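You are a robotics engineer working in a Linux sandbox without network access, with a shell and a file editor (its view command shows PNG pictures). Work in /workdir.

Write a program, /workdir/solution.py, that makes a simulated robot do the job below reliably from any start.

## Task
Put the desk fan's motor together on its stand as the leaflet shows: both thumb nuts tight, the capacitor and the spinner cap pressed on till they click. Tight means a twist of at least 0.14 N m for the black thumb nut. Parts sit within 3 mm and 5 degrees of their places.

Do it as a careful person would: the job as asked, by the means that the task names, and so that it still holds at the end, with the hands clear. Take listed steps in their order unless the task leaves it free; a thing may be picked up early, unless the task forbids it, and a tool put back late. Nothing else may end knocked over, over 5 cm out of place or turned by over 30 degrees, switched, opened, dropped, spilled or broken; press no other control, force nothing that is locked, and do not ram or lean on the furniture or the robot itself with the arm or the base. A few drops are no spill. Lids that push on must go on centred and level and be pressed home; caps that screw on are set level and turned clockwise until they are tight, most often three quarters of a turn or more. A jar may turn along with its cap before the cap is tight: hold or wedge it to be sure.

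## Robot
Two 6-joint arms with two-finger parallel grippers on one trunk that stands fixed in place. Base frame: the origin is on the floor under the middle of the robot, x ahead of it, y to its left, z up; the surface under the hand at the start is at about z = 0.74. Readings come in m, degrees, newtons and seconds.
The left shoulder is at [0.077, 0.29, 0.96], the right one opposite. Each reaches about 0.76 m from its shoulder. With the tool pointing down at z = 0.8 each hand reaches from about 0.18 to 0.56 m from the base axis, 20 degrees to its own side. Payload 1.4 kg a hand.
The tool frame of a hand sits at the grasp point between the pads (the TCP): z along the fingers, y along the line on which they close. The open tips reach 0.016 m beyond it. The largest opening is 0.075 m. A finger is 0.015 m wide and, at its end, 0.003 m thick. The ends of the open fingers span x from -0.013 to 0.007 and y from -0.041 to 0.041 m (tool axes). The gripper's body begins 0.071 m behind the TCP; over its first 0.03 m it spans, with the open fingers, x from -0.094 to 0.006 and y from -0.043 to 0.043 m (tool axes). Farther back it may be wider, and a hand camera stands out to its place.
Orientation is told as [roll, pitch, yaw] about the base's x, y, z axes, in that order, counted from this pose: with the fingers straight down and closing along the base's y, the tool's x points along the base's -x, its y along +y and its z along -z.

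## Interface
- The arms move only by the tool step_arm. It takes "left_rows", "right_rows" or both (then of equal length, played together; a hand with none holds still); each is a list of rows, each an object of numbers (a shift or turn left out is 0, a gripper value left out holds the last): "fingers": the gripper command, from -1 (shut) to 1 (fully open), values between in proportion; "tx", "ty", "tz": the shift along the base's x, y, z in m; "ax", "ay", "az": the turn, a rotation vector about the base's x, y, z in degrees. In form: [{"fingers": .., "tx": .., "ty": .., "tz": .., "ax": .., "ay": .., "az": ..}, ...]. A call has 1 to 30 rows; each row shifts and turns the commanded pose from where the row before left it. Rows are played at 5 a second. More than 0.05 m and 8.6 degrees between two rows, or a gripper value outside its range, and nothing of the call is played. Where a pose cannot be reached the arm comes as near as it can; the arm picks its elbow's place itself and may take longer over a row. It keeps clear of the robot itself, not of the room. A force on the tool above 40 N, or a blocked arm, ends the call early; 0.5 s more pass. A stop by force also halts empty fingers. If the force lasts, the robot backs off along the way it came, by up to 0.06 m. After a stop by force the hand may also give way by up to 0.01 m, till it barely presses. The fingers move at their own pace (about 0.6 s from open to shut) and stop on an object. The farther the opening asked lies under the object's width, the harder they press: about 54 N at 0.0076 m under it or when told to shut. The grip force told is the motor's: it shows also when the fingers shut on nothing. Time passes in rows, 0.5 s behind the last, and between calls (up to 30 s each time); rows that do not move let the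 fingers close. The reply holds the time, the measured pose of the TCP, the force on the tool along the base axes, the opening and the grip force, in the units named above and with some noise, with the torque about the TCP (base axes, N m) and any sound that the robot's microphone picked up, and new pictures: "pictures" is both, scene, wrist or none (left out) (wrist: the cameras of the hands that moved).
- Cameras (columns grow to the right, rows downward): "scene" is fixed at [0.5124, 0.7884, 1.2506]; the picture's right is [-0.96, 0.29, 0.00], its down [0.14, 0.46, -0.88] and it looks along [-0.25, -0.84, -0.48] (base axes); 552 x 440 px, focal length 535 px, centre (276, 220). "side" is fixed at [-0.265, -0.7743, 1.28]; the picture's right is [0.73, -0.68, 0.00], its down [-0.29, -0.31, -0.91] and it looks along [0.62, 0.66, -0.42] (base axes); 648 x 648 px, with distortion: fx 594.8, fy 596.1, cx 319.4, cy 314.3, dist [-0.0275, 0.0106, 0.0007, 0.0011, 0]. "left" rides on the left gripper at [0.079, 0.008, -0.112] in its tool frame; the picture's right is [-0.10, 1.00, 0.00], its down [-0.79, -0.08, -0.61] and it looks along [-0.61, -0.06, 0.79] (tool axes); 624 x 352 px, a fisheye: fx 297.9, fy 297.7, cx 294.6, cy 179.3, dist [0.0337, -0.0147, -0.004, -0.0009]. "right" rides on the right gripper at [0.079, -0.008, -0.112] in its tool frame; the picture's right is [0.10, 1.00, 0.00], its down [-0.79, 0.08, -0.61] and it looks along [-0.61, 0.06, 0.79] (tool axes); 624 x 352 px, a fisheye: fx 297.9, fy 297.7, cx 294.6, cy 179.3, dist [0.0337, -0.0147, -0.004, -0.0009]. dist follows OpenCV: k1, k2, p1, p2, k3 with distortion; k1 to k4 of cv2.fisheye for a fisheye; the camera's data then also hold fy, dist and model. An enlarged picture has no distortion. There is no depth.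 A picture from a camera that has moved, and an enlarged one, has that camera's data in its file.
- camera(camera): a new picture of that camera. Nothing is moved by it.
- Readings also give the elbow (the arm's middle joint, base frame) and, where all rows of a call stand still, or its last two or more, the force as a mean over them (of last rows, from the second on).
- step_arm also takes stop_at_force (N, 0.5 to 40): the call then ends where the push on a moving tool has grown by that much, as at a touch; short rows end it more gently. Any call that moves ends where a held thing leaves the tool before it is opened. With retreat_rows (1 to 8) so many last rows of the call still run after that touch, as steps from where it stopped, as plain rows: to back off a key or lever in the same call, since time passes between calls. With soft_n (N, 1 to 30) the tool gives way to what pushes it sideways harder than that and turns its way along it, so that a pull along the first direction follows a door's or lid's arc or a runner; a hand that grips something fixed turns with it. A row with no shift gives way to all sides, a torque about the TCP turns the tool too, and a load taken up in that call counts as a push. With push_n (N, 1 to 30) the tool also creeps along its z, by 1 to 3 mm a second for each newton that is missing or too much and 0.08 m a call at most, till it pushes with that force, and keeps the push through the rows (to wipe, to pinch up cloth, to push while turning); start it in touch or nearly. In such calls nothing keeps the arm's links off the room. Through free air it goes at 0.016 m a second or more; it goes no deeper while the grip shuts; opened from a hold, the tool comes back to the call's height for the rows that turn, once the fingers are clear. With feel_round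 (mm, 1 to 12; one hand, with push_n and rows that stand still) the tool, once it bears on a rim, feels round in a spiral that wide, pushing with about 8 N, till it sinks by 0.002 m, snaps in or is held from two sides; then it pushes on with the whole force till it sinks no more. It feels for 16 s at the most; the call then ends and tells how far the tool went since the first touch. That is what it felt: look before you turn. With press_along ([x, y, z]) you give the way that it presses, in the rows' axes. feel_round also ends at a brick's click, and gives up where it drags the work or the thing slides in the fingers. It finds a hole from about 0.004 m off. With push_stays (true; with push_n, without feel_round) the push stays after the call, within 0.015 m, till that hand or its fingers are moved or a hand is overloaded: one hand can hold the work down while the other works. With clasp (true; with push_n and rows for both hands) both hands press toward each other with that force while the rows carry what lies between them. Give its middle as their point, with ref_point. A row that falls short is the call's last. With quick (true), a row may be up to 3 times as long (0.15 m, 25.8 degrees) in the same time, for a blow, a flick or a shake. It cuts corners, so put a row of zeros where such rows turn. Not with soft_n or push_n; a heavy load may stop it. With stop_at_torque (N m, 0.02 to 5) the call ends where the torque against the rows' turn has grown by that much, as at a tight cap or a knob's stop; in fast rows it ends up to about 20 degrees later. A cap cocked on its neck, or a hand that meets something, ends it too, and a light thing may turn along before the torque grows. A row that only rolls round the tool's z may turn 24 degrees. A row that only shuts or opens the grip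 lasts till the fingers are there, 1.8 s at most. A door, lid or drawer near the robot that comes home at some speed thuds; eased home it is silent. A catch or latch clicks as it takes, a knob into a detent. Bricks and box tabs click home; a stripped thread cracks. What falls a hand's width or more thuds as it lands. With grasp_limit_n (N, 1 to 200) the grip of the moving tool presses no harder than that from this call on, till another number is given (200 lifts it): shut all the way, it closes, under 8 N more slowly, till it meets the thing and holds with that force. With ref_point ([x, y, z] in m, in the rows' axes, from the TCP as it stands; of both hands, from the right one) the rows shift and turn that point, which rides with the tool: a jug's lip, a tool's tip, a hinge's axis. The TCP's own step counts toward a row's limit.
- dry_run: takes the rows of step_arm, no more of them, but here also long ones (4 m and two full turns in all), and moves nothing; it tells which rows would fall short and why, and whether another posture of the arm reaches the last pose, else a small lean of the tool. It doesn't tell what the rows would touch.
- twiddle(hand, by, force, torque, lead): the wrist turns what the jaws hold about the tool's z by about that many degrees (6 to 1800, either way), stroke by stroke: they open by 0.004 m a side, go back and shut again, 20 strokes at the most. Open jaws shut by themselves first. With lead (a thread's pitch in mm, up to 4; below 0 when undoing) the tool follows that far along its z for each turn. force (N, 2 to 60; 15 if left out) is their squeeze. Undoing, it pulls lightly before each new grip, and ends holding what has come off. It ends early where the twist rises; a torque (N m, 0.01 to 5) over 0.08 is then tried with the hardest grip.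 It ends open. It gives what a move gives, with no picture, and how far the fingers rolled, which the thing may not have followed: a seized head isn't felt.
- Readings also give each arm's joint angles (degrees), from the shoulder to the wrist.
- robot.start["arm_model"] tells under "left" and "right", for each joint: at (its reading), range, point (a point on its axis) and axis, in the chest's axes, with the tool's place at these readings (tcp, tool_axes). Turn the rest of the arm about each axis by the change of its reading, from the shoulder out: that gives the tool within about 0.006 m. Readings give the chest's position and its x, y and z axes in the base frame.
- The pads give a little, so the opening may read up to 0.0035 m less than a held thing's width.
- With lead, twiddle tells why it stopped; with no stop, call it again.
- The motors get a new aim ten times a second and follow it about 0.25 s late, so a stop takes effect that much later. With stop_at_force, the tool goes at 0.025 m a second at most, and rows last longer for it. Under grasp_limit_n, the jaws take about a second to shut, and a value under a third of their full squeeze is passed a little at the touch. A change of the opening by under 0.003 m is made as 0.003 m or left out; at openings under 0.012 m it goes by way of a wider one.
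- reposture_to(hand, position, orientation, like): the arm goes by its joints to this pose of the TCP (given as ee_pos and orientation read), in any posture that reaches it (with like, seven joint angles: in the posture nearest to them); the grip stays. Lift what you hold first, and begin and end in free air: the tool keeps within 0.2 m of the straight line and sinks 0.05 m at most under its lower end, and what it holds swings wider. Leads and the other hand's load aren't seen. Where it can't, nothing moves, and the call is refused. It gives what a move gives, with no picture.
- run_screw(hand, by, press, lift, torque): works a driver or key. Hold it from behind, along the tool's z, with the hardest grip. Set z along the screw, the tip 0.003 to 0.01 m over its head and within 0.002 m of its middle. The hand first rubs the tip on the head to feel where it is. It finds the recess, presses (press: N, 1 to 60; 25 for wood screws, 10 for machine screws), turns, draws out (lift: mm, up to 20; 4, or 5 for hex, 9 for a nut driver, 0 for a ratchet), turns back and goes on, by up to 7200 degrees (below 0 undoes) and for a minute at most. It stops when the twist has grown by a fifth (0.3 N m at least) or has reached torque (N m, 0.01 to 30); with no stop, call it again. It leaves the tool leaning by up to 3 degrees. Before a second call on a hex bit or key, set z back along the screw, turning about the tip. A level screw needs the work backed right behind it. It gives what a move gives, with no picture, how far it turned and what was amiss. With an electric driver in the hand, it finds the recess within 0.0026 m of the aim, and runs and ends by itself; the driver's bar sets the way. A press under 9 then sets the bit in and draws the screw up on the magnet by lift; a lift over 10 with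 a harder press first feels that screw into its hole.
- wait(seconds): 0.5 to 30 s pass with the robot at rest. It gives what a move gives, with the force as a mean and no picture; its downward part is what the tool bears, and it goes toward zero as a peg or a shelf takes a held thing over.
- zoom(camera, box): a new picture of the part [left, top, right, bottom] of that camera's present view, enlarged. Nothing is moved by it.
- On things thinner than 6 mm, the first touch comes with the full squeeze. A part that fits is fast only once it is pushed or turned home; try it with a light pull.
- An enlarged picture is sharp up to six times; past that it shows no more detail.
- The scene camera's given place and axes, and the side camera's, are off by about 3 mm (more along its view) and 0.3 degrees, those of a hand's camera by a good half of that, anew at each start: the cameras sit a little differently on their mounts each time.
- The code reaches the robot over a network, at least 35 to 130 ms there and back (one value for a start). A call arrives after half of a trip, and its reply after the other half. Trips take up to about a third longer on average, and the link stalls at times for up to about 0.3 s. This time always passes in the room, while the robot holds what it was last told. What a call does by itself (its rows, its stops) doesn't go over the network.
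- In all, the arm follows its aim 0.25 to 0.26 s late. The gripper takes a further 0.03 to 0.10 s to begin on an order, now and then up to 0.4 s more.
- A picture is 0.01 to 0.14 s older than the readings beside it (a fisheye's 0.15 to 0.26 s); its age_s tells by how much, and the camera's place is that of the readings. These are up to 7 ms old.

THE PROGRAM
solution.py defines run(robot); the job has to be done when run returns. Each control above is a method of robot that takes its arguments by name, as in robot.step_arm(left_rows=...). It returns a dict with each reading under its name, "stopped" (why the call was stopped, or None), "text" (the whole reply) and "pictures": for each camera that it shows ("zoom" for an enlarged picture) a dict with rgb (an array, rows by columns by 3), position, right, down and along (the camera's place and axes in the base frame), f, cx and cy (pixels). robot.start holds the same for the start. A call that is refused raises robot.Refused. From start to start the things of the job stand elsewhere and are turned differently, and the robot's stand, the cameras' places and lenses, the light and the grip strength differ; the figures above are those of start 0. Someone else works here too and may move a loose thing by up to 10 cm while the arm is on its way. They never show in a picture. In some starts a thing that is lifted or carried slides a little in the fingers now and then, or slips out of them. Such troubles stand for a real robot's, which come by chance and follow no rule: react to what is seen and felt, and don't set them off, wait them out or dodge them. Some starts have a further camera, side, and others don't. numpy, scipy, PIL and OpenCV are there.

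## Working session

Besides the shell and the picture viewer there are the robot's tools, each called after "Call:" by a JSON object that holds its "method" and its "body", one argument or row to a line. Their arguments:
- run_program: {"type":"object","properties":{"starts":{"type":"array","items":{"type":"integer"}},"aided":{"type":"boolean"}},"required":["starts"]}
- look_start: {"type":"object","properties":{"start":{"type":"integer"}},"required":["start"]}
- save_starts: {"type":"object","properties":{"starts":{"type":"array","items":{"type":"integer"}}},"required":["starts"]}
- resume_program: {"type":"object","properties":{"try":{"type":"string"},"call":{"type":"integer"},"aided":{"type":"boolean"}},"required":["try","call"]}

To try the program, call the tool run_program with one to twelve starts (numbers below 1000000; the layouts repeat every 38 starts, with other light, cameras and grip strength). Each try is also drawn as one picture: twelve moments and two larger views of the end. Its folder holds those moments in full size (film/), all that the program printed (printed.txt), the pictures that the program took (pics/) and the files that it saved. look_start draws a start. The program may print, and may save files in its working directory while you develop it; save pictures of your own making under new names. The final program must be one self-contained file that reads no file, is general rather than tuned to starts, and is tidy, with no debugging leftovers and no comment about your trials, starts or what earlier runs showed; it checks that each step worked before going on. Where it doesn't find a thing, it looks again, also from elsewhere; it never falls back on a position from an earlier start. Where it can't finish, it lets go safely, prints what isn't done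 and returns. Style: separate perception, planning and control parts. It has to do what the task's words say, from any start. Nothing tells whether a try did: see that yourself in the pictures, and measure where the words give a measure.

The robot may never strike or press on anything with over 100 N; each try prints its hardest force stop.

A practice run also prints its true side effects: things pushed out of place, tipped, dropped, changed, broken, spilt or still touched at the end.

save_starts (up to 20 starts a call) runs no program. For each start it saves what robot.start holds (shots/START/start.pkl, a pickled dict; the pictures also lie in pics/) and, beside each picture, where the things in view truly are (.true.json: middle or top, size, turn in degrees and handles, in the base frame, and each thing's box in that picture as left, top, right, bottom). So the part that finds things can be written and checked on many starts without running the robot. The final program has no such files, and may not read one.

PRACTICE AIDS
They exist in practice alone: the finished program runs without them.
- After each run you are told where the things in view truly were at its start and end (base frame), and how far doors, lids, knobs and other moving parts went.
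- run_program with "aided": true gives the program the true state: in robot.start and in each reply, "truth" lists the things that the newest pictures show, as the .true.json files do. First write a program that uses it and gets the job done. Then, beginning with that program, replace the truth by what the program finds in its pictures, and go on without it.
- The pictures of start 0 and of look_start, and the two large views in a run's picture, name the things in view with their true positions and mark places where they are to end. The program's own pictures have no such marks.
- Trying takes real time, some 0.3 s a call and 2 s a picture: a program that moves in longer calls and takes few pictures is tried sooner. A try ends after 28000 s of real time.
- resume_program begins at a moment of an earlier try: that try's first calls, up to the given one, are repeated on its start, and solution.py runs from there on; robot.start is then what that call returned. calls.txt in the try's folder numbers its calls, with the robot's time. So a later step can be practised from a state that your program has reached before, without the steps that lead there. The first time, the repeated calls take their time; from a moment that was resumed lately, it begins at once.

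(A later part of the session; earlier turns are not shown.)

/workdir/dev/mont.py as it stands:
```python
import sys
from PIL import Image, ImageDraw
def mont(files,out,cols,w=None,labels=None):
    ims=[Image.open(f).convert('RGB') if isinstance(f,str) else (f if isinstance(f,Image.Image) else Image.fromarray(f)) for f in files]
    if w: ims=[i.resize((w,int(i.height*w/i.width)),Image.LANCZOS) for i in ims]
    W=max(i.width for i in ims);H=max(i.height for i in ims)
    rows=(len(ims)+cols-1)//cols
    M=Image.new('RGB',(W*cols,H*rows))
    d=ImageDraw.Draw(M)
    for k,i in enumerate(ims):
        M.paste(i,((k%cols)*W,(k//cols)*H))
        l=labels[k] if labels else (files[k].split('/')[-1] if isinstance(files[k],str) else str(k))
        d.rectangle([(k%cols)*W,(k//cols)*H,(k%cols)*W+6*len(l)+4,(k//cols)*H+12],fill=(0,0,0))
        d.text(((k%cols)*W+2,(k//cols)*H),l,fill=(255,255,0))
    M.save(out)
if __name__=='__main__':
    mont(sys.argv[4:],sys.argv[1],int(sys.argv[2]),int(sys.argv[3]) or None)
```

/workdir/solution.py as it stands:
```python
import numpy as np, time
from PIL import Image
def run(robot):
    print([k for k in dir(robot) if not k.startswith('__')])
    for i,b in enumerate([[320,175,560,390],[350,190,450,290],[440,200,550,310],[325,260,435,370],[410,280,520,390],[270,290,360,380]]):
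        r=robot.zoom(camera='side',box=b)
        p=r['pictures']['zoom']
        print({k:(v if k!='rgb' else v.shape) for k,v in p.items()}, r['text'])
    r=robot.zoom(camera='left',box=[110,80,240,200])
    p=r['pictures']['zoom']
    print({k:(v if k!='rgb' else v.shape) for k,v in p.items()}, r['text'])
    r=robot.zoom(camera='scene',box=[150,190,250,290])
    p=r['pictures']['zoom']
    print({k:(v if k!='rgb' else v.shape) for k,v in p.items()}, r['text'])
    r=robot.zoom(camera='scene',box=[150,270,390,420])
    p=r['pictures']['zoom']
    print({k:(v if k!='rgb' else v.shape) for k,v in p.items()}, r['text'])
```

View /workdir/v/m1.png

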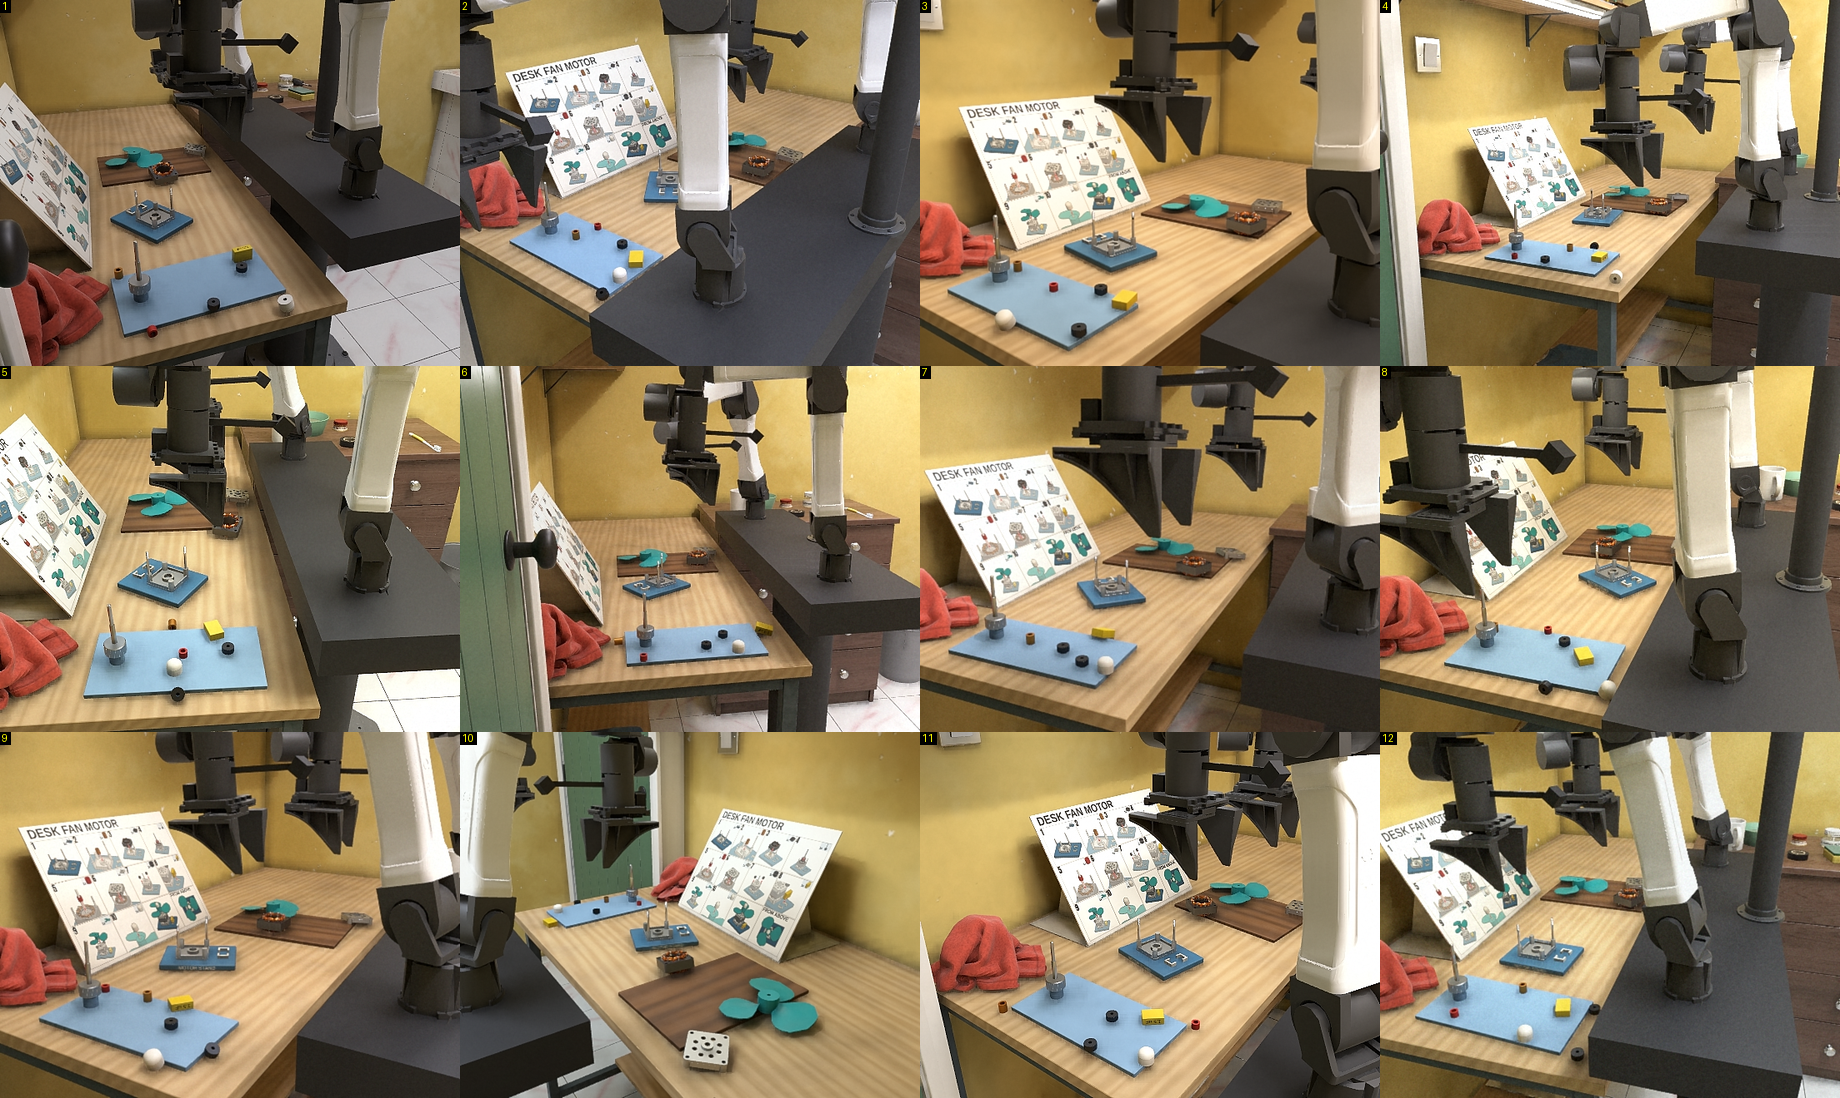

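View /workdir/v/m2.png

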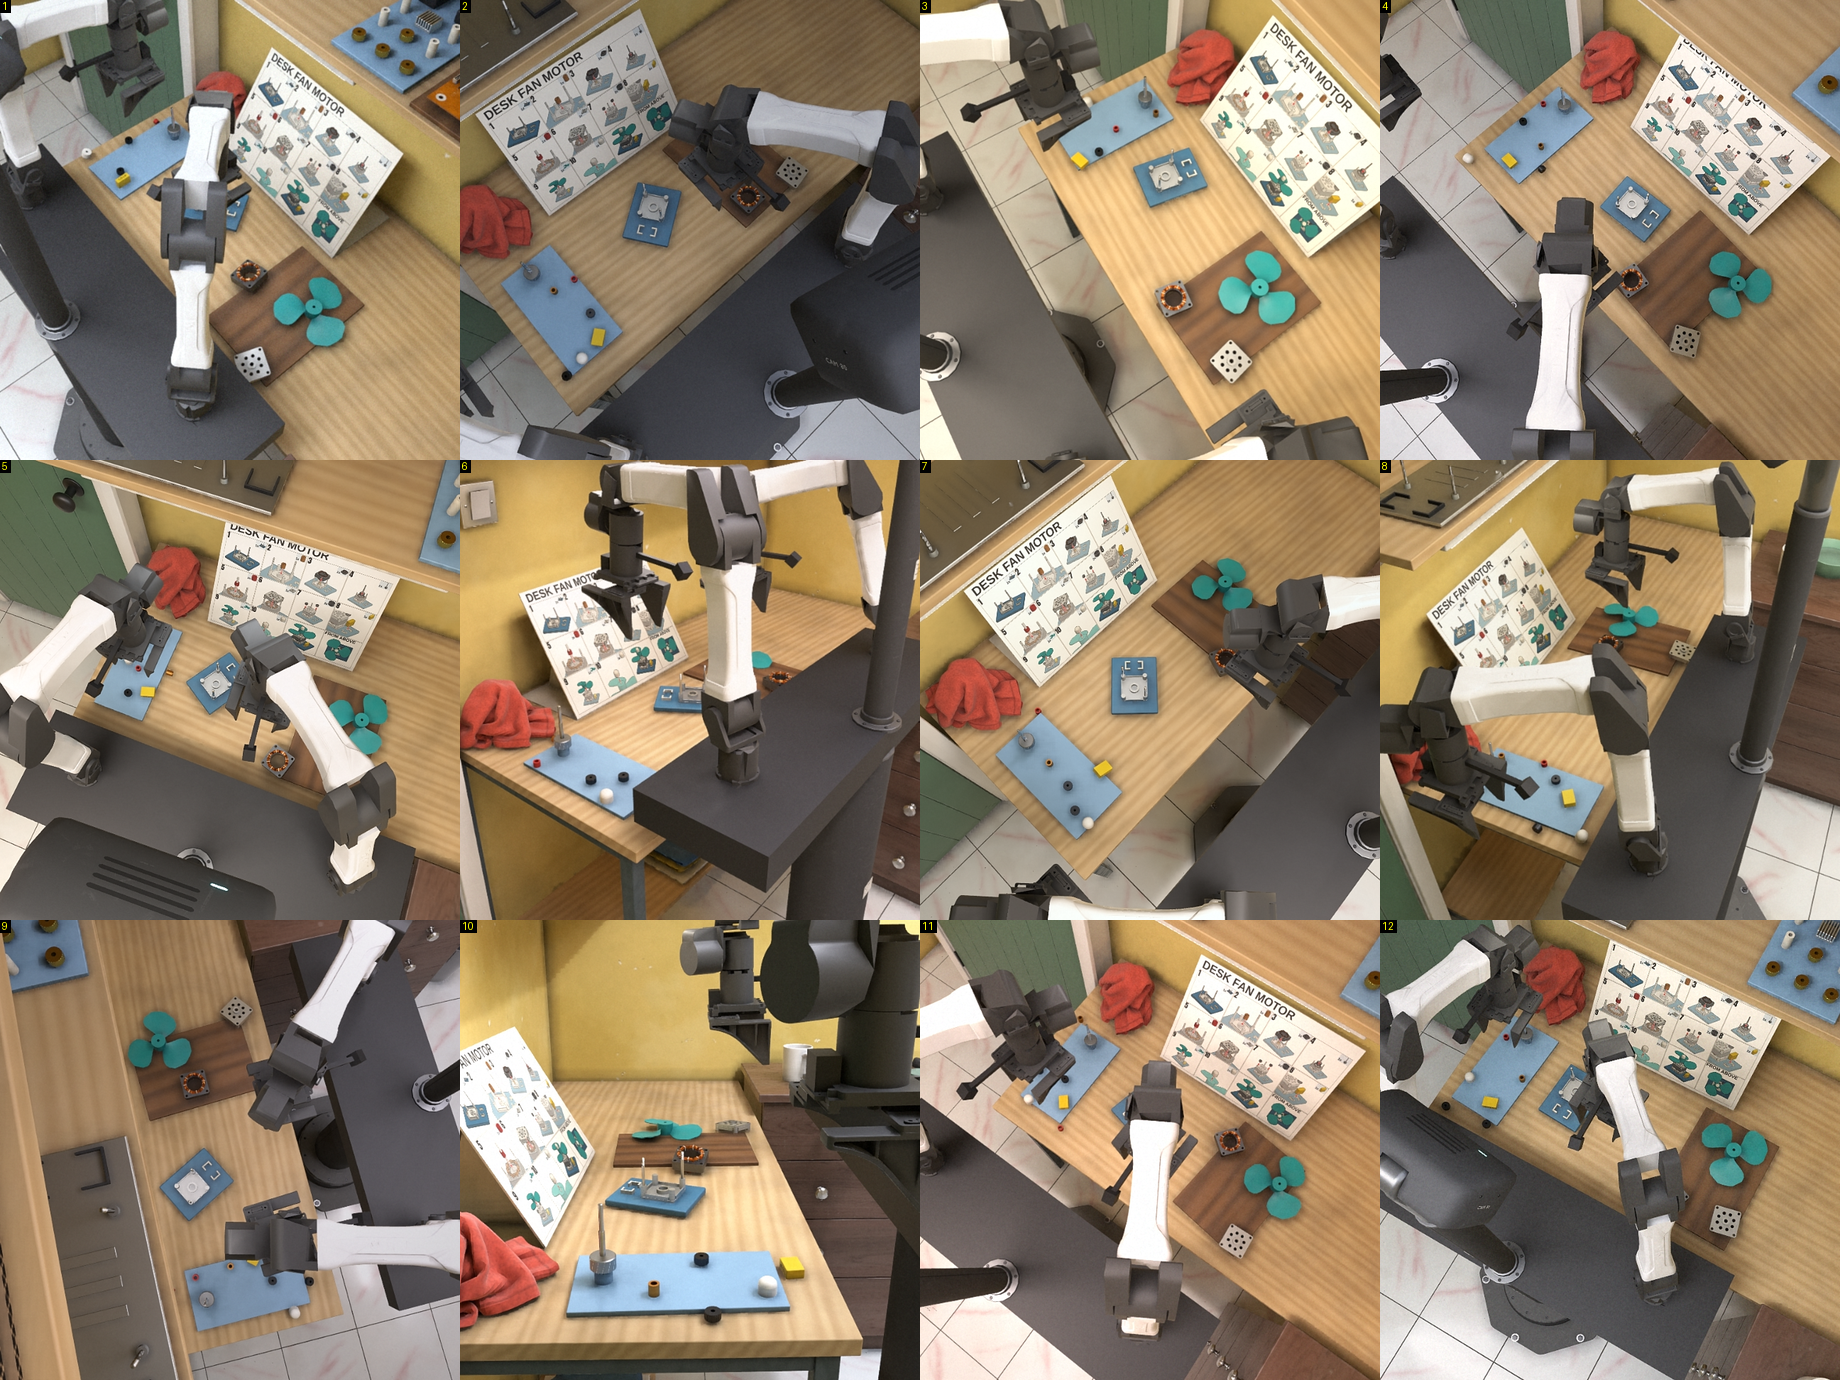

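```bash
cd /workdir && cat > dev/base.py <<'E'
import numpy as np, time, pickle, os
from scipy.spatial.transform import Rotation as Rot
np.set_printoptions(precision=4,suppress=True,linewidth=200)
R0=np.diag([-1.,1,-1])
def rpy(r,p,y): return Rot.from_euler('xyz',[r,p,y],degrees=True).as_matrix()@R0
def rv(R): return Rot.from_matrix(R).as_rotvec(degrees=True)
def ex(v): return Rot.from_rotvec(v,degrees=True).as_matrix()
class Rec:
    def __init__(s,robot):
        s.r=robot; s.log=[]; s.last=dict(robot.start); s.n=0; s.add('start',{},robot.start)
    def add(s,name,kw,rep):
        d={k:v for k,v in rep.items() if k!='pictures'}
        d['pictures']={c:{k:v for k,v in p.items() if k!='rgb'} for c,p in rep.get('pictures',{}).items()}
        s.log.append((s.n,name,kw,d))
    def call(s,name,**kw):
        s.n+=1
        rep=getattr(s.r,name)(**kw); s.add(name,kw,rep); s.last.update(rep); return rep
    def save(s): pickle.dump(s.log,open('log.pkl','wb'))
    def pose(s,h): return np.array(s.last[h+'_ee_pos']),rpy(*s.last[h+'_orientation'])
    def rows(s,dp,dr,n=None,fingers=None,hold=0):
        n=n or max(1,int(np.ceil(max(np.linalg.norm(dp)/0.03,np.linalg.norm(dr)/7))))
        row=dict(zip(['tx','ty','tz','ax','ay','az'],[float(x)/n for x in list(dp)+list(dr)]))
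        if fingers is not None: row['fingers']=fingers
        return [dict(row) for _ in range(n)]+[{} for _ in range(hold)]
    def step(s,h,dp,dr=(0,0,0),n=None,fingers=None,hold=0,**kw):
        return s.call('step_arm',**{h+'_rows':s.rows(dp,dr,n,fingers,hold)},**kw)
    def goto(s,h,p,R,**kw):
        p0,Rc=s.pose(h)
        return s.step(h,np.array(p)-p0,rv(R@Rc.T),**kw)
def project(pic,P):
    Rm=np.array([pic['right'],pic['down'],pic['along']]); c=(np.atleast_2d(P)-pic['position'])@Rm.T
    if pic.get('model')=='fisheye':
        r=np.hypot(c[:,0],c[:,1]); th=np.arctan2(r,c[:,2]); k=pic['dist']
        td=th*(1+k[0]*th**2+k[1]*th**4+k[2]*th**6+k[3]*th**8)
        return np.c_[pic['cx']+pic['f']*td*c[:,0]/np.maximum(r,1e-9),pic['cy']+pic['fy']*td*c[:,1]/np.maximum(r,1e-9)]
    return np.c_[pic['cx']+pic['f']*c[:,0]/c[:,2],pic['cy']+pic.get('fy',pic['f'])*c[:,1]/c[:,2]]
E
cat > dev/e1.py <<'E'
def run(robot):
    r=Rec(robot); print(os.getcwd(), os.listdir('.'))
    try:
        def show(tag,h='left'):
            print(tag,r.last['time_s'],r.last[h+'_ee_pos'],r.last[h+'_orientation'],r.last[h+'_force'],r.last[h+'_moment'],r.last[h+'_joint angles'])
        show('start')
        rep=r.step('right',[0,-0.2,0]); print(rep['text']); show('R','right')
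        rep=r.step('left',[0,0,0],n=2); show('zero')
        rep=r.step('left',[0,0,0],n=2); show('zero')
        rep=r.step('left',[0.08,-0.15,-0.09]); show('move'); print(rep['text'])
        rep=r.step('left',[0,0,0],n=2); show('zero')
        for ax in range(3):
            for sgn in (1,-1):
                for i in range(8):
                    d=np.zeros(3); d[ax]=sgn*0.001
                    r.step('left',d); show(f'ax{ax} {sgn}')
        rep=r.call('camera',camera='left'); print(rep['text'], rep.keys())
        r.call('zoom',camera='left',box=[170,10,420,260])
        r.step('left',[0,0,0],fingers=-1,n=1,pictures='both')
        r.call('zoom',camera='left',box=[220,100,370,250])
        print(r.call('dry_run',left_rows=[dict(tx=0.3),dict(tx=0.3)]))
    finally: r.save()
E
cat dev/base.py dev/e1.py > solution.py
```

```text
(no output)
```

Call:
{"method": "run_program", "body": {
  "starts": [0],
  "aided": true
}}

```text
start 0: the program ran to its end; ended at 48 s after 58 calls; force stops 0; side effects: none; picture: runs/004_start0/film.png
truly, at the start (base frame, m): blue motor stand middle [0.4, -0.017, 0.783], turned 69.0 degrees; bronze bush middle [0.361, 0.157, 0.756], turned 90.0 degrees; wound stator middle [0.252, -0.223, 0.763], turned 100.0 degrees; rotor with its shaft middle [0.455, 0.225, 0.804], turned -90.0 degrees; red fibre collar middle [0.433, 0.322, 0.746], turned -2.0 degrees; front motor shell middle [0.2, -0.393, 0.755], turned -174.0 degrees; teal fan blade middle [0.427, -0.38, 0.761], turned 163.0 degrees; black thumb nut middle [0.373, 0.288, 0.754], turned 81.0 degrees; black thumb nut middle [0.325, 0.189, 0.754], turned -90.0 degrees; yellow run capacitor middle [0.26, 0.189, 0.76], turned -90.0 degrees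; white spinner cap middle [0.224, 0.306, 0.754], turned 163.0 degrees; small fan parts board middle [0.36, 0.225, 0.752], turned -90.0 degrees; large fan parts board middle [0.365, -0.339, 0.744], turned -94.0 degrees; fan motor leaflet middle [0.651, -0.118, 0.873], turned -91.0 degrees; red t-shirt middle [0.641, 0.239, 0.772], its own corners (two of the hem, then the upper outer ends) [[0.637, 0.318, 0.741], [0.645, 0.246, 0.741], [0.543, 0.19, 0.741], [0.718, 0.294, 0.741]], the middle of its top edge [0.619, 0.155, 0.745], 20% lying open; steel test chassis middle [0.53, 0.1, 1.391], turned -90.0 degrees
truly, at the end (base frame, m): blue motor stand middle [0.4, -0.017, 0.783], turned 69.0 degrees; bronze bush middle [0.361, 0.157, 0.756], turned 90.0 degrees; wound stator middle [0.252, -0.223, 0.763], turned 100.0 degrees; rotor with its shaft middle [0.455, 0.225, 0.804], turned -90.0 degrees; red fibre collar middle [0.433, 0.322, 0.746], turned -2.0 degrees; front motor shell middle [0.2, -0.393, 0.755], turned -174.0 degrees; teal fan blade middle [0.427, -0.38, 0.761], turned 163.0 degrees; black thumb nut middle [0.373, 0.288, 0.754], turned 81.0 degrees; black thumb nut middle [0.325, 0.189, 0.754], turned -90.0 degrees; yellow run capacitor middle [0.26, 0.189, 0.76], turned -90.0 degrees; white spinner cap middle [0.224, 0.306, 0.754], turned 163.0 degrees; large fan parts board middle [0.365, -0.339, 0.744], turned -94.0 degrees; small fan parts board middle [0.36, 0.225, 0.752], turned -90.0 degrees; fan motor leaflet middle [0.651, -0.118, 0.873], turned -91.0 degrees; red t-shirt middle [0.641, 0.239, 0.772], its own corners (two of the hem, then the upper outer ends) [[0.637, 0.318, 0.741], [0.645, 0.246, 0.741], [0.543, 0.19, 0.741], [0.718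, 0.294, 0.741]], the middle of its top edge [0.619, 0.155, 0.745], 20% lying open
 0.0 degrees; no clear posture reaches the last pose from here)', 'truth': [{'name': 'blue motor stand', 'centre': [0.4, -0.017, 0.783], 'size': [0.145, 0.11, 0.086], 'yaw': 69.0, 'tilt': 0, 'foot_top_z': [0.74, 0.826]}, {'name': 'bronze bush', 'centre': [0.361, 0.157, 0.756], 'size': [0.014, 0.014, 0.016], 'yaw': 90.0, 'tilt': 0, 'foot_top_z': [0.748, 0.764]}, {'name': 'wound stator', 'centre': [0.252, -0.223, 0.763], 'size': [0.062, 0.062, 0.034], 'yaw': 100.0, 'tilt': 15, 'foot_top_z': [0.737, 0.79]}, {'name': 'rotor with its shaft', 'centre': [0.455, 0.225, 0.804], 'size': [0.034, 0.034, 0.105], 'yaw': -90.0, 'tilt': 0, 'foot_top_z': [0.752, 0.857]}, {'name': 'red fibre collar', 'centre': [0.433, 0.322, 0.746], 'size': [0.014, 0.014, 0.011], 'yaw': -2.0, 'tilt': 90, 'foot_top_z': [0.737, 0.756]}, {'name': 'front motor shell', 'centre': [0.2, -0.393, 0.755], 'size': [0.062, 0.062, 0.021], 'yaw': -174.0, 'tilt': 9, 'foot_top_z': [0.74, 0.77]}, {'name': 'teal fan blade', 'centre': [0.427, -0.38, 0.761], 'size': [0.153, 0.158, 0.026], 'yaw': 163.0, 'tilt': 0, 'foot_top_z': [0.748, 0.774]}, {'name': 'black thumb nut', 'centre': [0.373, 0.288, 0.754], 'size': [0.02, 0.02, 0.013], 'yaw': 81.0, 'tilt': 0, 'foot_top_z': [0.748, 0.761]}, {'name': 'black thumb nut', 'centre': [0.325, 0.189, 0.754], 'size': [0.02, 0.02, 0.013], 'yaw': -90.0, 'tilt': 0, 'foot_top_z': [0.748, 0.761]}, {'name': 'yellow run capacitor', 'centre': [0.26, 0.189, 0.76], 'size': [0.014, 0.036, 0.025], 'yaw': -90.0, 'tilt': 0, 'foot_top_z': [0.748, 0.773]}, {'name': 'white spinner cap', 'centre': [0.224, 0.306, 0.754], 'size': [0.024, 0.024, 0.021], 'yaw': 163.0, 'tilt': 27, 'foot_top_z': [0.738, 0.771]}, {'name': 'large fan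 parts board', 'centre': [0.365, -0.339, 0.744], 'size': [0.2, 0.29, 0.008], 'yaw': -94.0, 'tilt': 0, 'foot_top_z': [0.74, 0.748]}, {'name': 'small fan parts board', 'centre': [0.36, 0.225, 0.752], 'size': [0.14, 0.27, 0.024], 'yaw': -90.0, 'tilt': 0, 'foot_top_z': [0.74, 0.764]}, {'name': 'fan motor leaflet', 'centre': [0.651, -0.118, 0.873], 'size': [0.42, 0.193, 0.265], 'yaw': -91.0, 'tilt': 0, 'foot_top_z': [0.74, 1.005]}, {'name': 'red t-shirt', 'centre': [0.641, 0.239, 0.772], 'corners': [[0.523, 0.192, 0.748], [0.597, 0.14, 0.742], [0.741, 0.31, 0.743], [0.692, 0.34, 0.744]], 'top_z': 0.851, 'own_corners': [[0.637, 0.318, 0.741], [0.645, 0.246, 0.741], [0.543, 0.19, 0.741], [0.718, 0.294, 0.741]], 'lies_open': 0.2, 'neck': [0.619, 0.155, 0.745]}], 'pictures': {}}
```

```bash
cd /workdir; d=$(ls -d runs/* | tail -1); ls $d $d/pics; cut -c1-400 $d/printed.txt
```

```text
runs/004_start0:
calls.txt
film
film.png
log.pkl
pics
printed.txt
solution.py

runs/004_start0/pics:
000_left.json
000_left.png
000_right.json
000_right.png
000_scene.json
000_scene.png
000_side.json
000_side.png
062_left.json
062_left.png
063_zoom.json
063_zoom.png
064_left.json
064_left.png
064_scene.json
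064_scene.png
065_zoom.json
065_zoom.png
/workdir/runs/004_start0 ['.link', 'solution.py', 'printed.txt', 'pics']
start 0.0 [0.3031, 0.1393, 0.985] [-0.8, -0.6, -0.1] [0.8, -0.2, 0.4] [-0.02, 0.03, 0.0] [29.0, 11.6, 0.0, 90.6, 76.9, 89.6, 28.9]
time_s: 2.1
left_ee_pos: [0.3031, 0.1392, 0.985]
left_orientation: [-0.8, -0.6, -0.1]
left_force: [0.4, 0.1, 0.2]
left_moment: [-0.04, 0.0, -0.01]
left_finger_gap: 0.0751
left_grasp_force: 0.0
left_joint angles: [29.0, 11.6, 0.0, 90.6, 76.9, 89.6, 28.9]
left_elbow: [0.1241, 0.265, 1.2191]
right_ee_pos: [0.3085, -0.3359, 0.9866]
right_orientation: [0.1, -0.9, 0.0]
right_force: [0.5, -0.1, 0.2]
right_moment: [-0.02, 0.01, -0.02]
right_finger_gap: 0.0751
right_grasp_force: 0.1
right_joint angles: [-7.1, 4.0, 0.0, 98.8, 76.3, 89.8, -7.2]
right_elbow: [0.0982, -0.3049, 1.223]
right joints allow a turn about the tool's z of: [130.0, -110.0]
chest position: [-0.0001, 0.0001, 0.9599]
chest axes: [[1.0, 0.0, 0.0], [0.0, 1.0, 0.0], [0.0, 0.0, 1.0]]
R 2.1 [0.3085, -0.3359, 0.9866] [0.1, -0.9, 0.0] [0.5, -0.1, 0.2] [-0.02, 0.01, -0.02] [-7.1, 4.0, 0.0, 98.8, 76.3, 89.8, -7.2]
zero 3.1 [0.3031, 0.1392, 0.985] [-0.8, -0.6, -0.1] [1.0, 0.4, -0.9] [-0.01, -0.01, 0.0] [29.0, 11.6, 0.0, 90.6, 76.9, 89.6, 28.9]
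zero 4.1 [0.3031, 0.1392, 0.985] [-0.8, -0.6, -0.1] [0.2, 0.2, -0.1] [-0.01, -0.02, -0.02] [29.0, 11.6, 0.0, 90.6, 76.9, 89.6, 28.9]
move 6.1 [0.3849, -0.0092, 0.8975] [-1.4, -1.0, -0.2] [-5.6, 5.1, -2.3] [-0.05, -0.05, -0.01] [39.8, 50.0, 0.0, 51.8, 76.5, 89.5, 39.6]
time_s: 6.1
left_ee_pos: [0.3849, -0.0092, 0.8975]
left_orientation: [-1.4, -1.0, -0.2]
left_force: [-5.6, 5.1, -2.3]
left_moment: [-0.05, -0.05, -0.01]
left_finger_gap: 0.0751
left_grasp_force: 0.0
left_joint angles: [39.8, 50.0, 0.0, 51.8, 76.5, 89.5, 39.6]
left_elbow: [0.231, 0.1581, 1.13]
right_ee_pos: [0.3084, -0.3361, 0.9866]
right_orientation: [0.1, -0.9, 0.0]
right_force: [0.4, 0.5, -0.7]
right_moment: [-0.01, 0.02, -0.08]
right_finger_gap: 0.0751
right_grasp_force: 0.1
right_joint angles: [-7.2, 4.0, 0.0, 98.8, 76.3, 89.8, -7.2]
right_elbow: [0.0982, -0.3049, 1.223]
left joints allow a turn about the tool's z of: [160.0, -70.0]
chest position: [-0.0001, 0.0001, 0.9599]
chest axes: [[1.0, 0.0, 0.0], [0.0, 1.0, 0.0], [0.0, 0.0, 1.0]]
zero 7.1 [0.3848, -0.0092, 0.8977] [-1.4, -1.0, -0.2] [-4.4, 4.3, -1.2] [-0.02, -0.01, -0.04] [39.8, 50.0, 0.0, 51.7, 76.6, 89.5, 39.6]
ax0 1 7.9 [0.3854, -0.0094, 0.8978] [-1.4, -1.0, -0.2] [-4.6, 4.9, -1.5] [-0.07, -0.04, -0.02] [39.8, 50.3, 0.0, 51.2, 76.9, 89.5, 39.6]
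ax0 1 8.8 [0.3858, -0.0099, 0.898] [-1.3, -0.9, -0.2] [-6.7, 5.2, -1.6] [-0.02, -0.02, -0.02] [39.8, 50.7, 0.0, 50.5, 77.3, 89.5, 39.6]
ax0 1 9.6 [0.386, -0.0099, 0.8981] [-1.4, -0.9, -0.2] [-4.3, 3.6, -0.7] [-0.08, 0.01, -0.03] [39.8, 50.6, 0.0, 50.5, 77.3, 89.5, 39.6]
ax0 1 10.4 [0.387, -0.0101, 0.8974] [-1.3, -0.9, -0.1] [-6.9, 5.7, -1.4] [-0.05, -0.02, -0.01] [39.7, 51.1, 0.0, 49.8, 77.6, 89.5, 39.6]
ax0 1 11.2 [0.3882, -0.0104, 0.898] [-1.4, -1.0, -0.1] [-4.1, 3.1, -0.9] [0.0, -0.04, -0.01] [39.7, 51.4, 0.0, 49.1, 77.9, 89.5, 39.6]
ax0 1 12.0 [0.3882, -0.0104, 0.898] [-1.4, -1.0, -0.1] [-4.3, 4.4, -1.6] [-0.06, -0.01, 0.0] [39.7, 51.4, 0.0, 49.1, 77.9, 89.5, 39.6]
ax0 1 12.8 [0.3899, -0.0114, 0.8988] [-1.4, -0.9, -0.1] [-5.5, 4.9, -0.7] [-0.03, 0.0, -0.02] [39.6, 52.1, 0.0, 47.7, 78.7, 89.5, 39.6]
ax0 1 13.6 [0.3905, -0.0118, 0.8981] [-1.3, -0.9, -0.1] [-5.0, 4.9, -1.4] [-0.02, -0.03, 0.02] [39.6, 52.5, 0.0, 47.1, 78.9, 89.5, 39.5]
ax0 -1 14.4 [0.3907, -0.0123, 0.8984] [-1.4, -1.0, -0.1] [-0.5, -0.1, 1.4] [-0.04, -0.01, -0.03] [39.6, 52.5, 0.0, 46.9, 78.9, 89.5, 39.6]
ax0 -1 15.3 [0.3894, -0.0118, 0.8961] [-1.1, -0.6, -0.1] [2.2, -1.3, 1.1] [0.02, 0.01, -0.01] [39.7, 52.6, 0.0, 47.4, 78.8, 89.5, 39.6]
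ax0 -1 16.1 [0.3881, -0.0114, 0.8946] [-0.9, -0.3, -0.2] [0.8, -1.5, 0.1] [-0.01, 0.02, -0.01] [39.8, 52.7, 0.0, 47.7, 78.8, 89.5, 39.6]
ax0 -1 16.9 [0.3866, -0.01, 0.8909] [-0.5, 0.1, -0.2] [3.6, -2.5, 0.2] [-0.01, 0.04, 0.02] [39.8, 52.7, 0.0, 48.6, 78.5, 89.5, 39.6]
ax0 -1 17.8 [0.3866, -0.01, 0.8908] [-0.5, 0.1, -0.2] [3.2, -2.1, -0.1] [0.02, 0.04, -0.04] [39.8, 52.7, 0.0, 48.6, 78.5, 89.5, 39.6]
ax0 -1 18.6 [0.3846, -0.0092, 0.8894] [-0.4, 0.2, -0.2] [5.2, -5.0, 0.1] [-0.01, 0.05, -0.03] [39.8, 52.2, 0.0, 49.8, 77.9, 89.5, 39.7]
ax0 -1 19.4 [0.3839, -0.0086, 0.8891] [-0.4, 0.2, -0.2] [5.5, -4.0, 0.7] [-0.01, 0.06, -0.03] [39.9, 51.9, 0.0, 50.5, 77.5, 89.5, 39.7]
ax0 -1 20.2 [0.383, -0.0089, 0.8886] [-0.4, 0.2, -0.2] [5.6, -4.3, 1.0] [0.0, 0.06, 0.0] [40.0, 51.7, 0.0, 50.9, 77.3, 89.5, 39.8]
ax1 1 21.0 [0.3834, -0.0079, 0.8893] [-0.4, 0.2, -0.1] [7.5, -5.7, -0.1] [0.0, 0.04, 0.03] [39.8, 51.6, 0.0, 51.0, 77.3, 89.5, 39.7]
ax1 1 21.8 [0.3829, -0.0084, 0.8892] [-0.4, 0.2, -0.2] [4.4, -3.5, 1.2] [-0.03, 0.03, -0.01] [39.9, 51.6, 0.0, 51.0, 77.3, 89.5, 39.7]
ax1 1 22.6 [0.3824, -0.0073, 0.8891] [-0.5, 0.2, -0.1] [5.7, -4.1, 0.2] [0.04, 0.05, 0.0] [39.8, 51.0, 0.0, 52.0, 76.8, 89.5, 39.7]
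ax1 1 23.5 [0.382, -0.0066, 0.8886] [-0.4, 0.2, -0.1] [4.8, -4.4, 0.1] [-0.03, 0.07, 0.02] [39.8, 50.9, 0.0, 52.4, 76.6, 89.5, 39.7]
ax1 1 24.3 [0.3818, -0.0055, 0.8892] [-0.4, 0.2, 0.0] [3.8, -3.4, 0.3] [0.01, 0.07, 0.03] [39.7, 50.5, 0.0, 52.9, 76.5, 89.5, 39.7]
ax1 1 25.1 [0.3813, -0.0052, 0.8897] [-0.4, 0.2, 0.0] [4.0, -4.1, 0.4] [0.03, 0.04, 0.0] [39.7, 50.3, 0.0, 53.2, 76.4, 89.6, 39.7]
ax1 1 25.9 [0.3815, -0.0046, 0.8893] [-0.4, 0.2, 0.0] [4.2, -3.2, 0.6] [0.0, 0.05, 0.03] [39.6, 50.3, 0.0, 53.3, 76.3, 89.6, 39.6]
ax1 1 26.7 [0.3816, -0.0044, 0.8894] [-0.4, 0.2, 0.0] [4.2, -3.1, 0.0] [0.0, 0.02, 0.03] [39.6, 50.3, 0.0, 53.3, 76.3, 89.6, 39.6]
ax1 -1 27.5 [0.3813, -0.0044, 0.8893] [-0.4, 0.3, 0.0] [3.0, -2.0, -0.6] [-0.04, 0.0, 0.05] [39.6, 50.3, 0.0, 53.3, 76.3, 89.6, 39.6]
ax1 -1 28.3 [0.3814, -0.0044, 0.8894] [-0.4, 0.2, 0.0] [2.4, -2.6, 0.1] [0.02, 0.03, 0.01] [39.6, 50.3, 0.0, 53.4, 76.3, 89.6, 39.6]
ax1 -1 29.1 [0.381, -0.0047, 0.8894] [-0.4, 0.2, -0.1] [2.2, -1.0, -0.2] [-0.01, 0.02, 0.01] [39.7, 50.3, 0.0, 53.4, 76.3, 89.6, 39.6]
ax1 -1 30.0 [0.3815, -0.0066, 0.8914] [-0.7, -0.1, -0.2] [4.6, -4.0, 0.9] [0.02, 0.04, -0.02] [39.8, 50.2, 0.0, 53.0, 76.3, 89.6, 39.6]
ax1 -1 30.8 [0.3813, -0.0061, 0.891] [-0.6, 0.0, -0.2] [-3.7, 2.3, -2.2] [-0.01, -0.02, -0.01] [39.8, 50.3, 0.0, 53.0, 76.4, 89.6, 39.6]
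ax1 -1 31.6 [0.3816, -0.0073, 0.8918] [-0.7, -0.2, -0.3] [-4.6, 4.8, -1.5] [-0.01, 0.03, -0.07] [39.9, 50.3, 0.0, 52.8, 76.4, 89.6, 39.7]
ax1 -1 32.4 [0.3833, -0.0089, 0.896] [-1.2, -0.7, -0.2] [-3.1, 2.9, -1.3] [-0.02, 0.01, -0.03] [39.9, 50.2, 0.0, 51.8, 76.7, 89.6, 39.7]
ax1 -1 33.2 [0.3838, -0.0093, 0.8971] [-1.2, -0.8, -0.2] [-3.8, 2.9, -1.3] [0.01, 0.03, -0.02] [39.9, 50.2, 0.0, 51.6, 76.8, 89.6, 39.7]
ax2 1 34.0 [0.3835, -0.0095, 0.8972] [-1.2, -0.8, -0.2] [-3.1, 2.7, -1.0] [-0.04, -0.03, -0.05] [40.0, 50.2, 0.0, 51.5, 76.9, 89.6, 39.8]
ax2 1 34.9 [0.3834, -0.0105, 0.9002] [-1.3, -0.9, -0.2] [-4.6, 4.7, -1.5] [-0.06, -0.03, -0.03] [40.0, 50.2, 0.0, 50.8, 77.5, 89.6, 39.8]
ax2 1 35.8 [0.3832, -0.0104, 0.9004] [-1.3, -0.8, -0.2] [-7.7, 6.4, -2.9] [-0.05, 0.0, -0.04] [40.1, 50.3, 0.0, 50.6, 77.7, 89.6, 39.8]
ax2 1 36.6 [0.384, -0.0109, 0.9018] [-1.3, -0.9, -0.2] [-3.6, 3.3, -0.7] [-0.03, -0.03, -0.01] [40.0, 50.4, 0.0, 50.1, 78.0, 89.6, 39.8]
ax2 1 37.4 [0.3842, -0.0109, 0.902] [-1.4, -0.9, -0.2] [-2.5, 1.7, -0.2] [-0.02, -0.01, -0.03] [40.0, 50.4, 0.0, 50.0, 78.0, 89.6, 39.8]
ax2 1 38.2 [0.3834, -0.0103, 0.9024] [-1.2, -0.8, -0.2] [-4.0, 3.1, -1.1] [-0.05, -0.02, -0.06] [40.0, 50.4, 0.0, 50.0, 78.2, 89.6, 39.8]
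ax2 1 39.0 [0.383, -0.0099, 0.9026] [-1.1, -0.7, -0.2] [-2.2, 2.7, -2.0] [-0.03, 0.0, -0.01] [40.0, 50.4, 0.0, 50.0, 78.4, 89.6, 39.8]
ax2 1 39.8 [0.3836, -0.0101, 0.9052] [-1.3, -0.8, -0.2] [1.1, -1.8, 0.0] [-0.02, 0.03, -0.01] [40.0, 50.3, 0.0, 49.5, 78.7, 89.6, 39.8]
ax2 -1 40.7 [0.3835, -0.0102, 0.905] [-1.3, -0.8, -0.2] [-2.3, 2.0, -1.3] [-0.04, 0.0, -0.01] [40.0, 50.3, 0.0, 49.5, 78.8, 89.6, 39.8]
ax2 -1 41.5 [0.3839, -0.0108, 0.9051] [-1.3, -0.9, -0.2] [0.9, -0.1, 1.2] [-0.02, 0.03, 0.01] [40.1, 50.4, 0.0, 49.4, 78.6, 89.6, 39.9]
ax2 -1 42.3 [0.384, -0.0108, 0.9046] [-1.3, -0.9, -0.2] [-0.2, -0.5, 1.4] [-0.04, 0.02, -0.02] [40.0, 50.4, 0.0, 49.5, 78.6, 89.6, 39.9]
ax2 -1 43.1 [0.3838, -0.0106, 0.9038] [-1.3, -0.9, -0.2] [1.0, -0.1, 1.8] [0.0, 0.05, 0.01] [40.0, 50.4, 0.0, 49.5, 78.5, 89.6, 39.9]
ax2 -1 43.9 [0.3824, -0.0096, 0.8993] [-1.0, -0.5, -0.2] [1.1, -1.8, 1.1] [0.0, 0.07, -0.02] [40.1, 50.5, 0.0, 50.5, 78.0, 89.6, 39.9]
ax2 -1 44.7 [0.3831, -0.01, 0.899] [-1.1, -0.6, -0.2] [5.0, -3.3, 1.8] [0.05, 0.05, -0.01] [40.1, 50.5, 0.0, 50.6, 77.8, 89.6, 39.9]
ax2 -1 45.5 [0.3834, -0.0098, 0.8976] [-1.1, -0.6, -0.2] [-0.1, 1.0, 0.2] [0.02, -0.01, -0.02] [40.0, 50.5, 0.0, 50.8, 77.5, 89.6, 39.8]
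ax2 -1 46.3 [0.383, -0.0101, 0.8977] [-1.1, -0.6, -0.2] [-0.3, -0.1, 0.2] [0.03, 0.01, -0.01] [40.1, 50.5, 0.0, 50.8, 77.5, 89.6, 39.9]
taken dict_keys(['stopped', 'text', 'taken', 'truth', 'pictures'])
{'stopped': None, 'text': 'left hand would fall short: row 1, 2 (row 1: joint 4 at its end (1 is at the shoulder); short by 0.267 m and 0.0 degrees; no clear posture reaches the last pose from here)', 'left hand would fall short': 'row 1, 2 (row 1: joint 4 at its end (1 is at the shoulder); short by 0.267 m and 0.0 degrees; no clear posture reaches the last pose from here)', 'truth': [{'name': 'bl
```

View /workdir/runs/004_start0/pics/063_zoom.png

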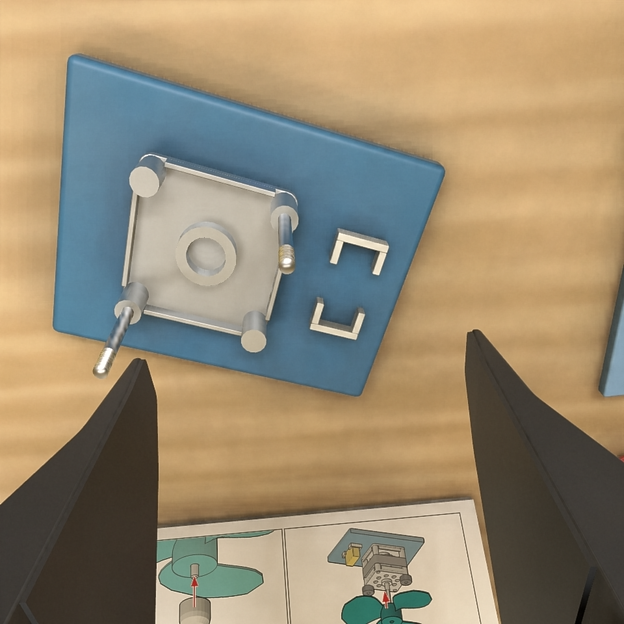

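```bash
cd /workdir && python3 dev/mont.py v/m1.png 2 0 runs/004_start0/pics/062_left.png runs/004_start0/pics/064_left.png runs/004_start0/pics/065_zoom.png runs/004_start0/pics/064_scene.png; tail -5 runs/004_start0/calls.txt
```

```text
54 46.4 s camera
55 46.5 s zoom
56 47.8 s step_arm
57 47.9 s zoom
58 48.0 s dry_run
```

View /workdir/v/m1.png

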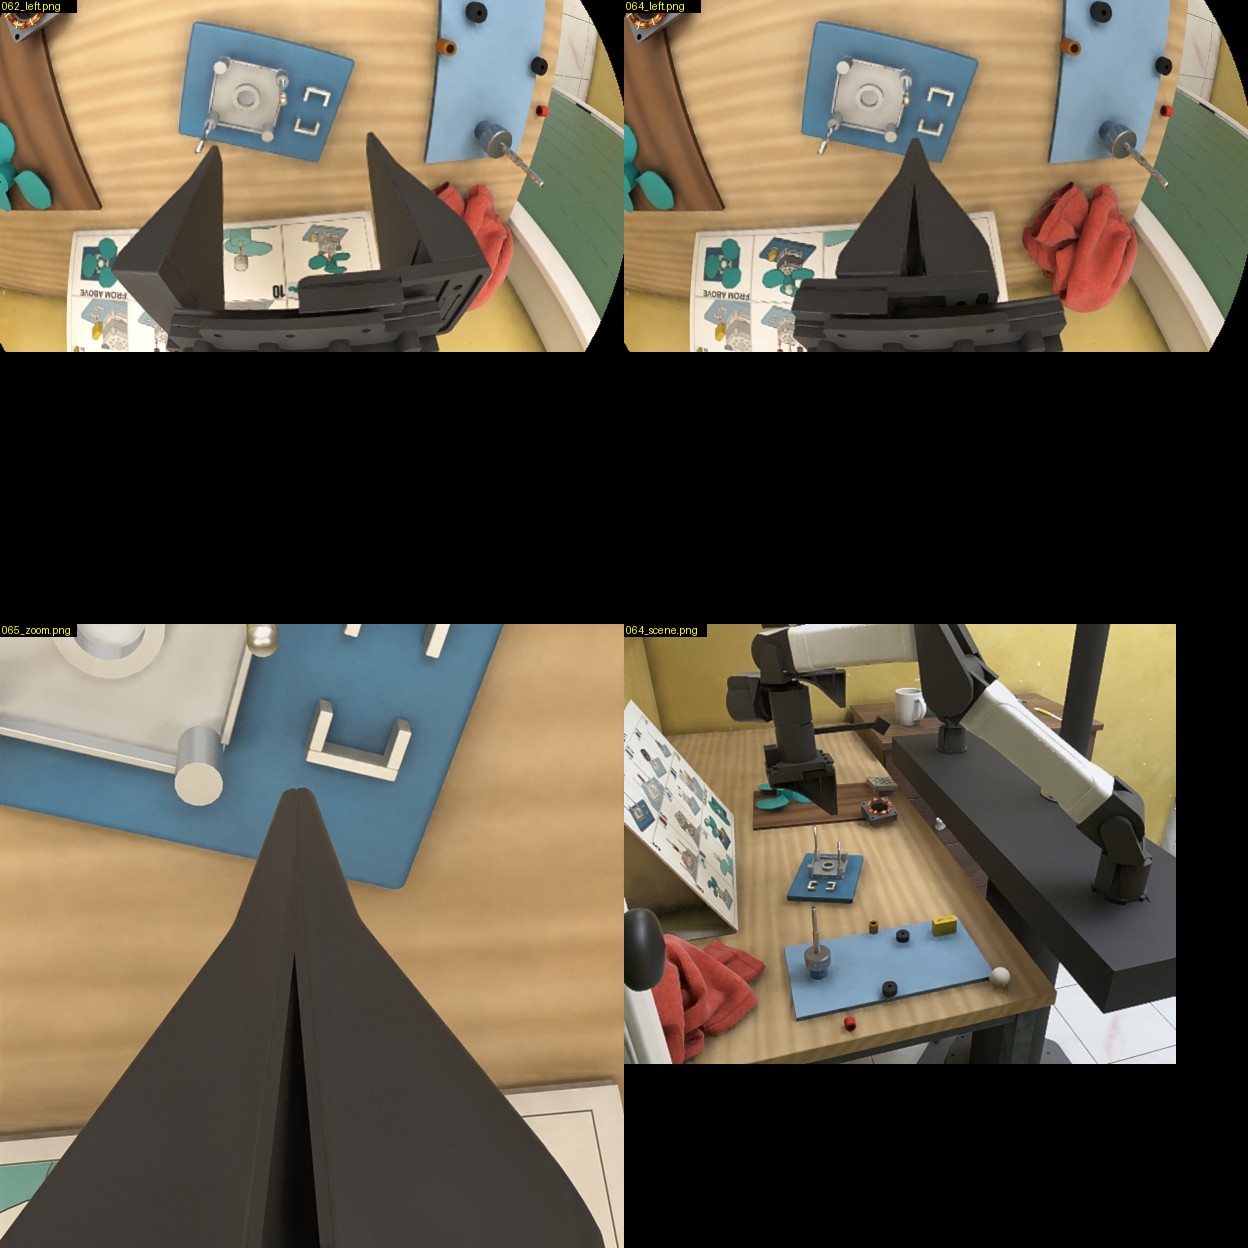

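```bash
cd /workdir && cat > dev/kin0.py <<'E'
import sys; sys.path.insert(0,'dev')
from base import *
import pickle
for s in (0,1,7):
  d=pickle.load(open(f'shots/{s}/start.pkl','rb'))
  for h in ('left','right'):
    m=d['arm_model'][h]
    at=np.array(m['at']);P=np.array(m['point']);A=np.array(m['axis'])
    def fk(q):
        R=np.eye(3);t=np.zeros(3);pts=[];axs=[]
        for i in range(7):
            pts.append(R@P[i]+t);axs.append(R@A[i])
            if i==2: continue
            Ri=ex(A[i]/np.linalg.norm(A[i])*(q[i]-at[i]))
            t=t+R@(P[i]-Ri@P[i]);R=R@Ri
        return R@np.array(m['tcp'])+t,R@np.array(m['tool_axes']).T,np.array(pts),np.array(axs)
    p,R,pts,axs=fk([0,0,0,90,90,90,0])
    print(s,h,p);print(R);
    if s==0: print(np.c_[pts,axs])
E
python3 dev/kin0.py
```

```text
0 left [0.281  0.3    0.0838]
[[-1.      0.      0.0001]
 [-0.      1.     -0.    ]
 [-0.0002 -0.     -1.    ]]
[[ 0.06    0.3    -0.0409  0.      0.     -1.    ]
 [ 0.08    0.3     0.      0.0001  1.      0.    ]
 [ 0.08    0.3     0.      0.      0.      0.    ]
 [ 0.08    0.2999  0.264   0.0001  1.     -0.    ]
 [ 0.325   0.2999  0.324   0.0001  1.     -0.    ]
 [ 0.3644  0.3     0.2501  1.     -0.0001  0.0002]
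 [ 0.325   0.3     0.2147 -0.0001  0.      1.    ]]
0 right [ 0.281  -0.3     0.0837]
[[-1.     -0.     -0.    ]
 [-0.      1.      0.    ]
 [ 0.      0.0001 -1.    ]]
[[ 0.06   -0.3    -0.0409  0.      0.      1.    ]
 [ 0.08   -0.3     0.     -0.0001  1.      0.    ]
 [ 0.08   -0.3     0.      0.      0.      0.    ]
 [ 0.08   -0.3     0.264  -0.0001  1.     -0.    ]
 [ 0.325  -0.2999  0.3239 -0.0001  1.     -0.    ]
 [ 0.3645 -0.3     0.2499 -1.     -0.0001  0.    ]
 [ 0.325  -0.3     0.2147 -0.      0.     -1.    ]]
1 left [0.281  0.3    0.0837]
[[-1.     -0.0001 -0.0001]
 [-0.0001  1.      0.    ]
 [ 0.0002  0.     -1.    ]]
1 right [ 0.2809 -0.3     0.0837]
[[-1.      0.     -0.0001]
 [ 0.      1.      0.0001]
 [-0.      0.0001 -1.    ]]
7 left [0.2811 0.3    0.0837]
[[-1.      0.      0.    ]
 [ 0.      1.      0.0001]
 [-0.0001  0.     -1.    ]]
7 right [ 0.281  -0.3     0.0837]
[[-1.      0.0001 -0.    ]
 [ 0.      1.      0.    ]
 [-0.      0.     -1.    ]]
```

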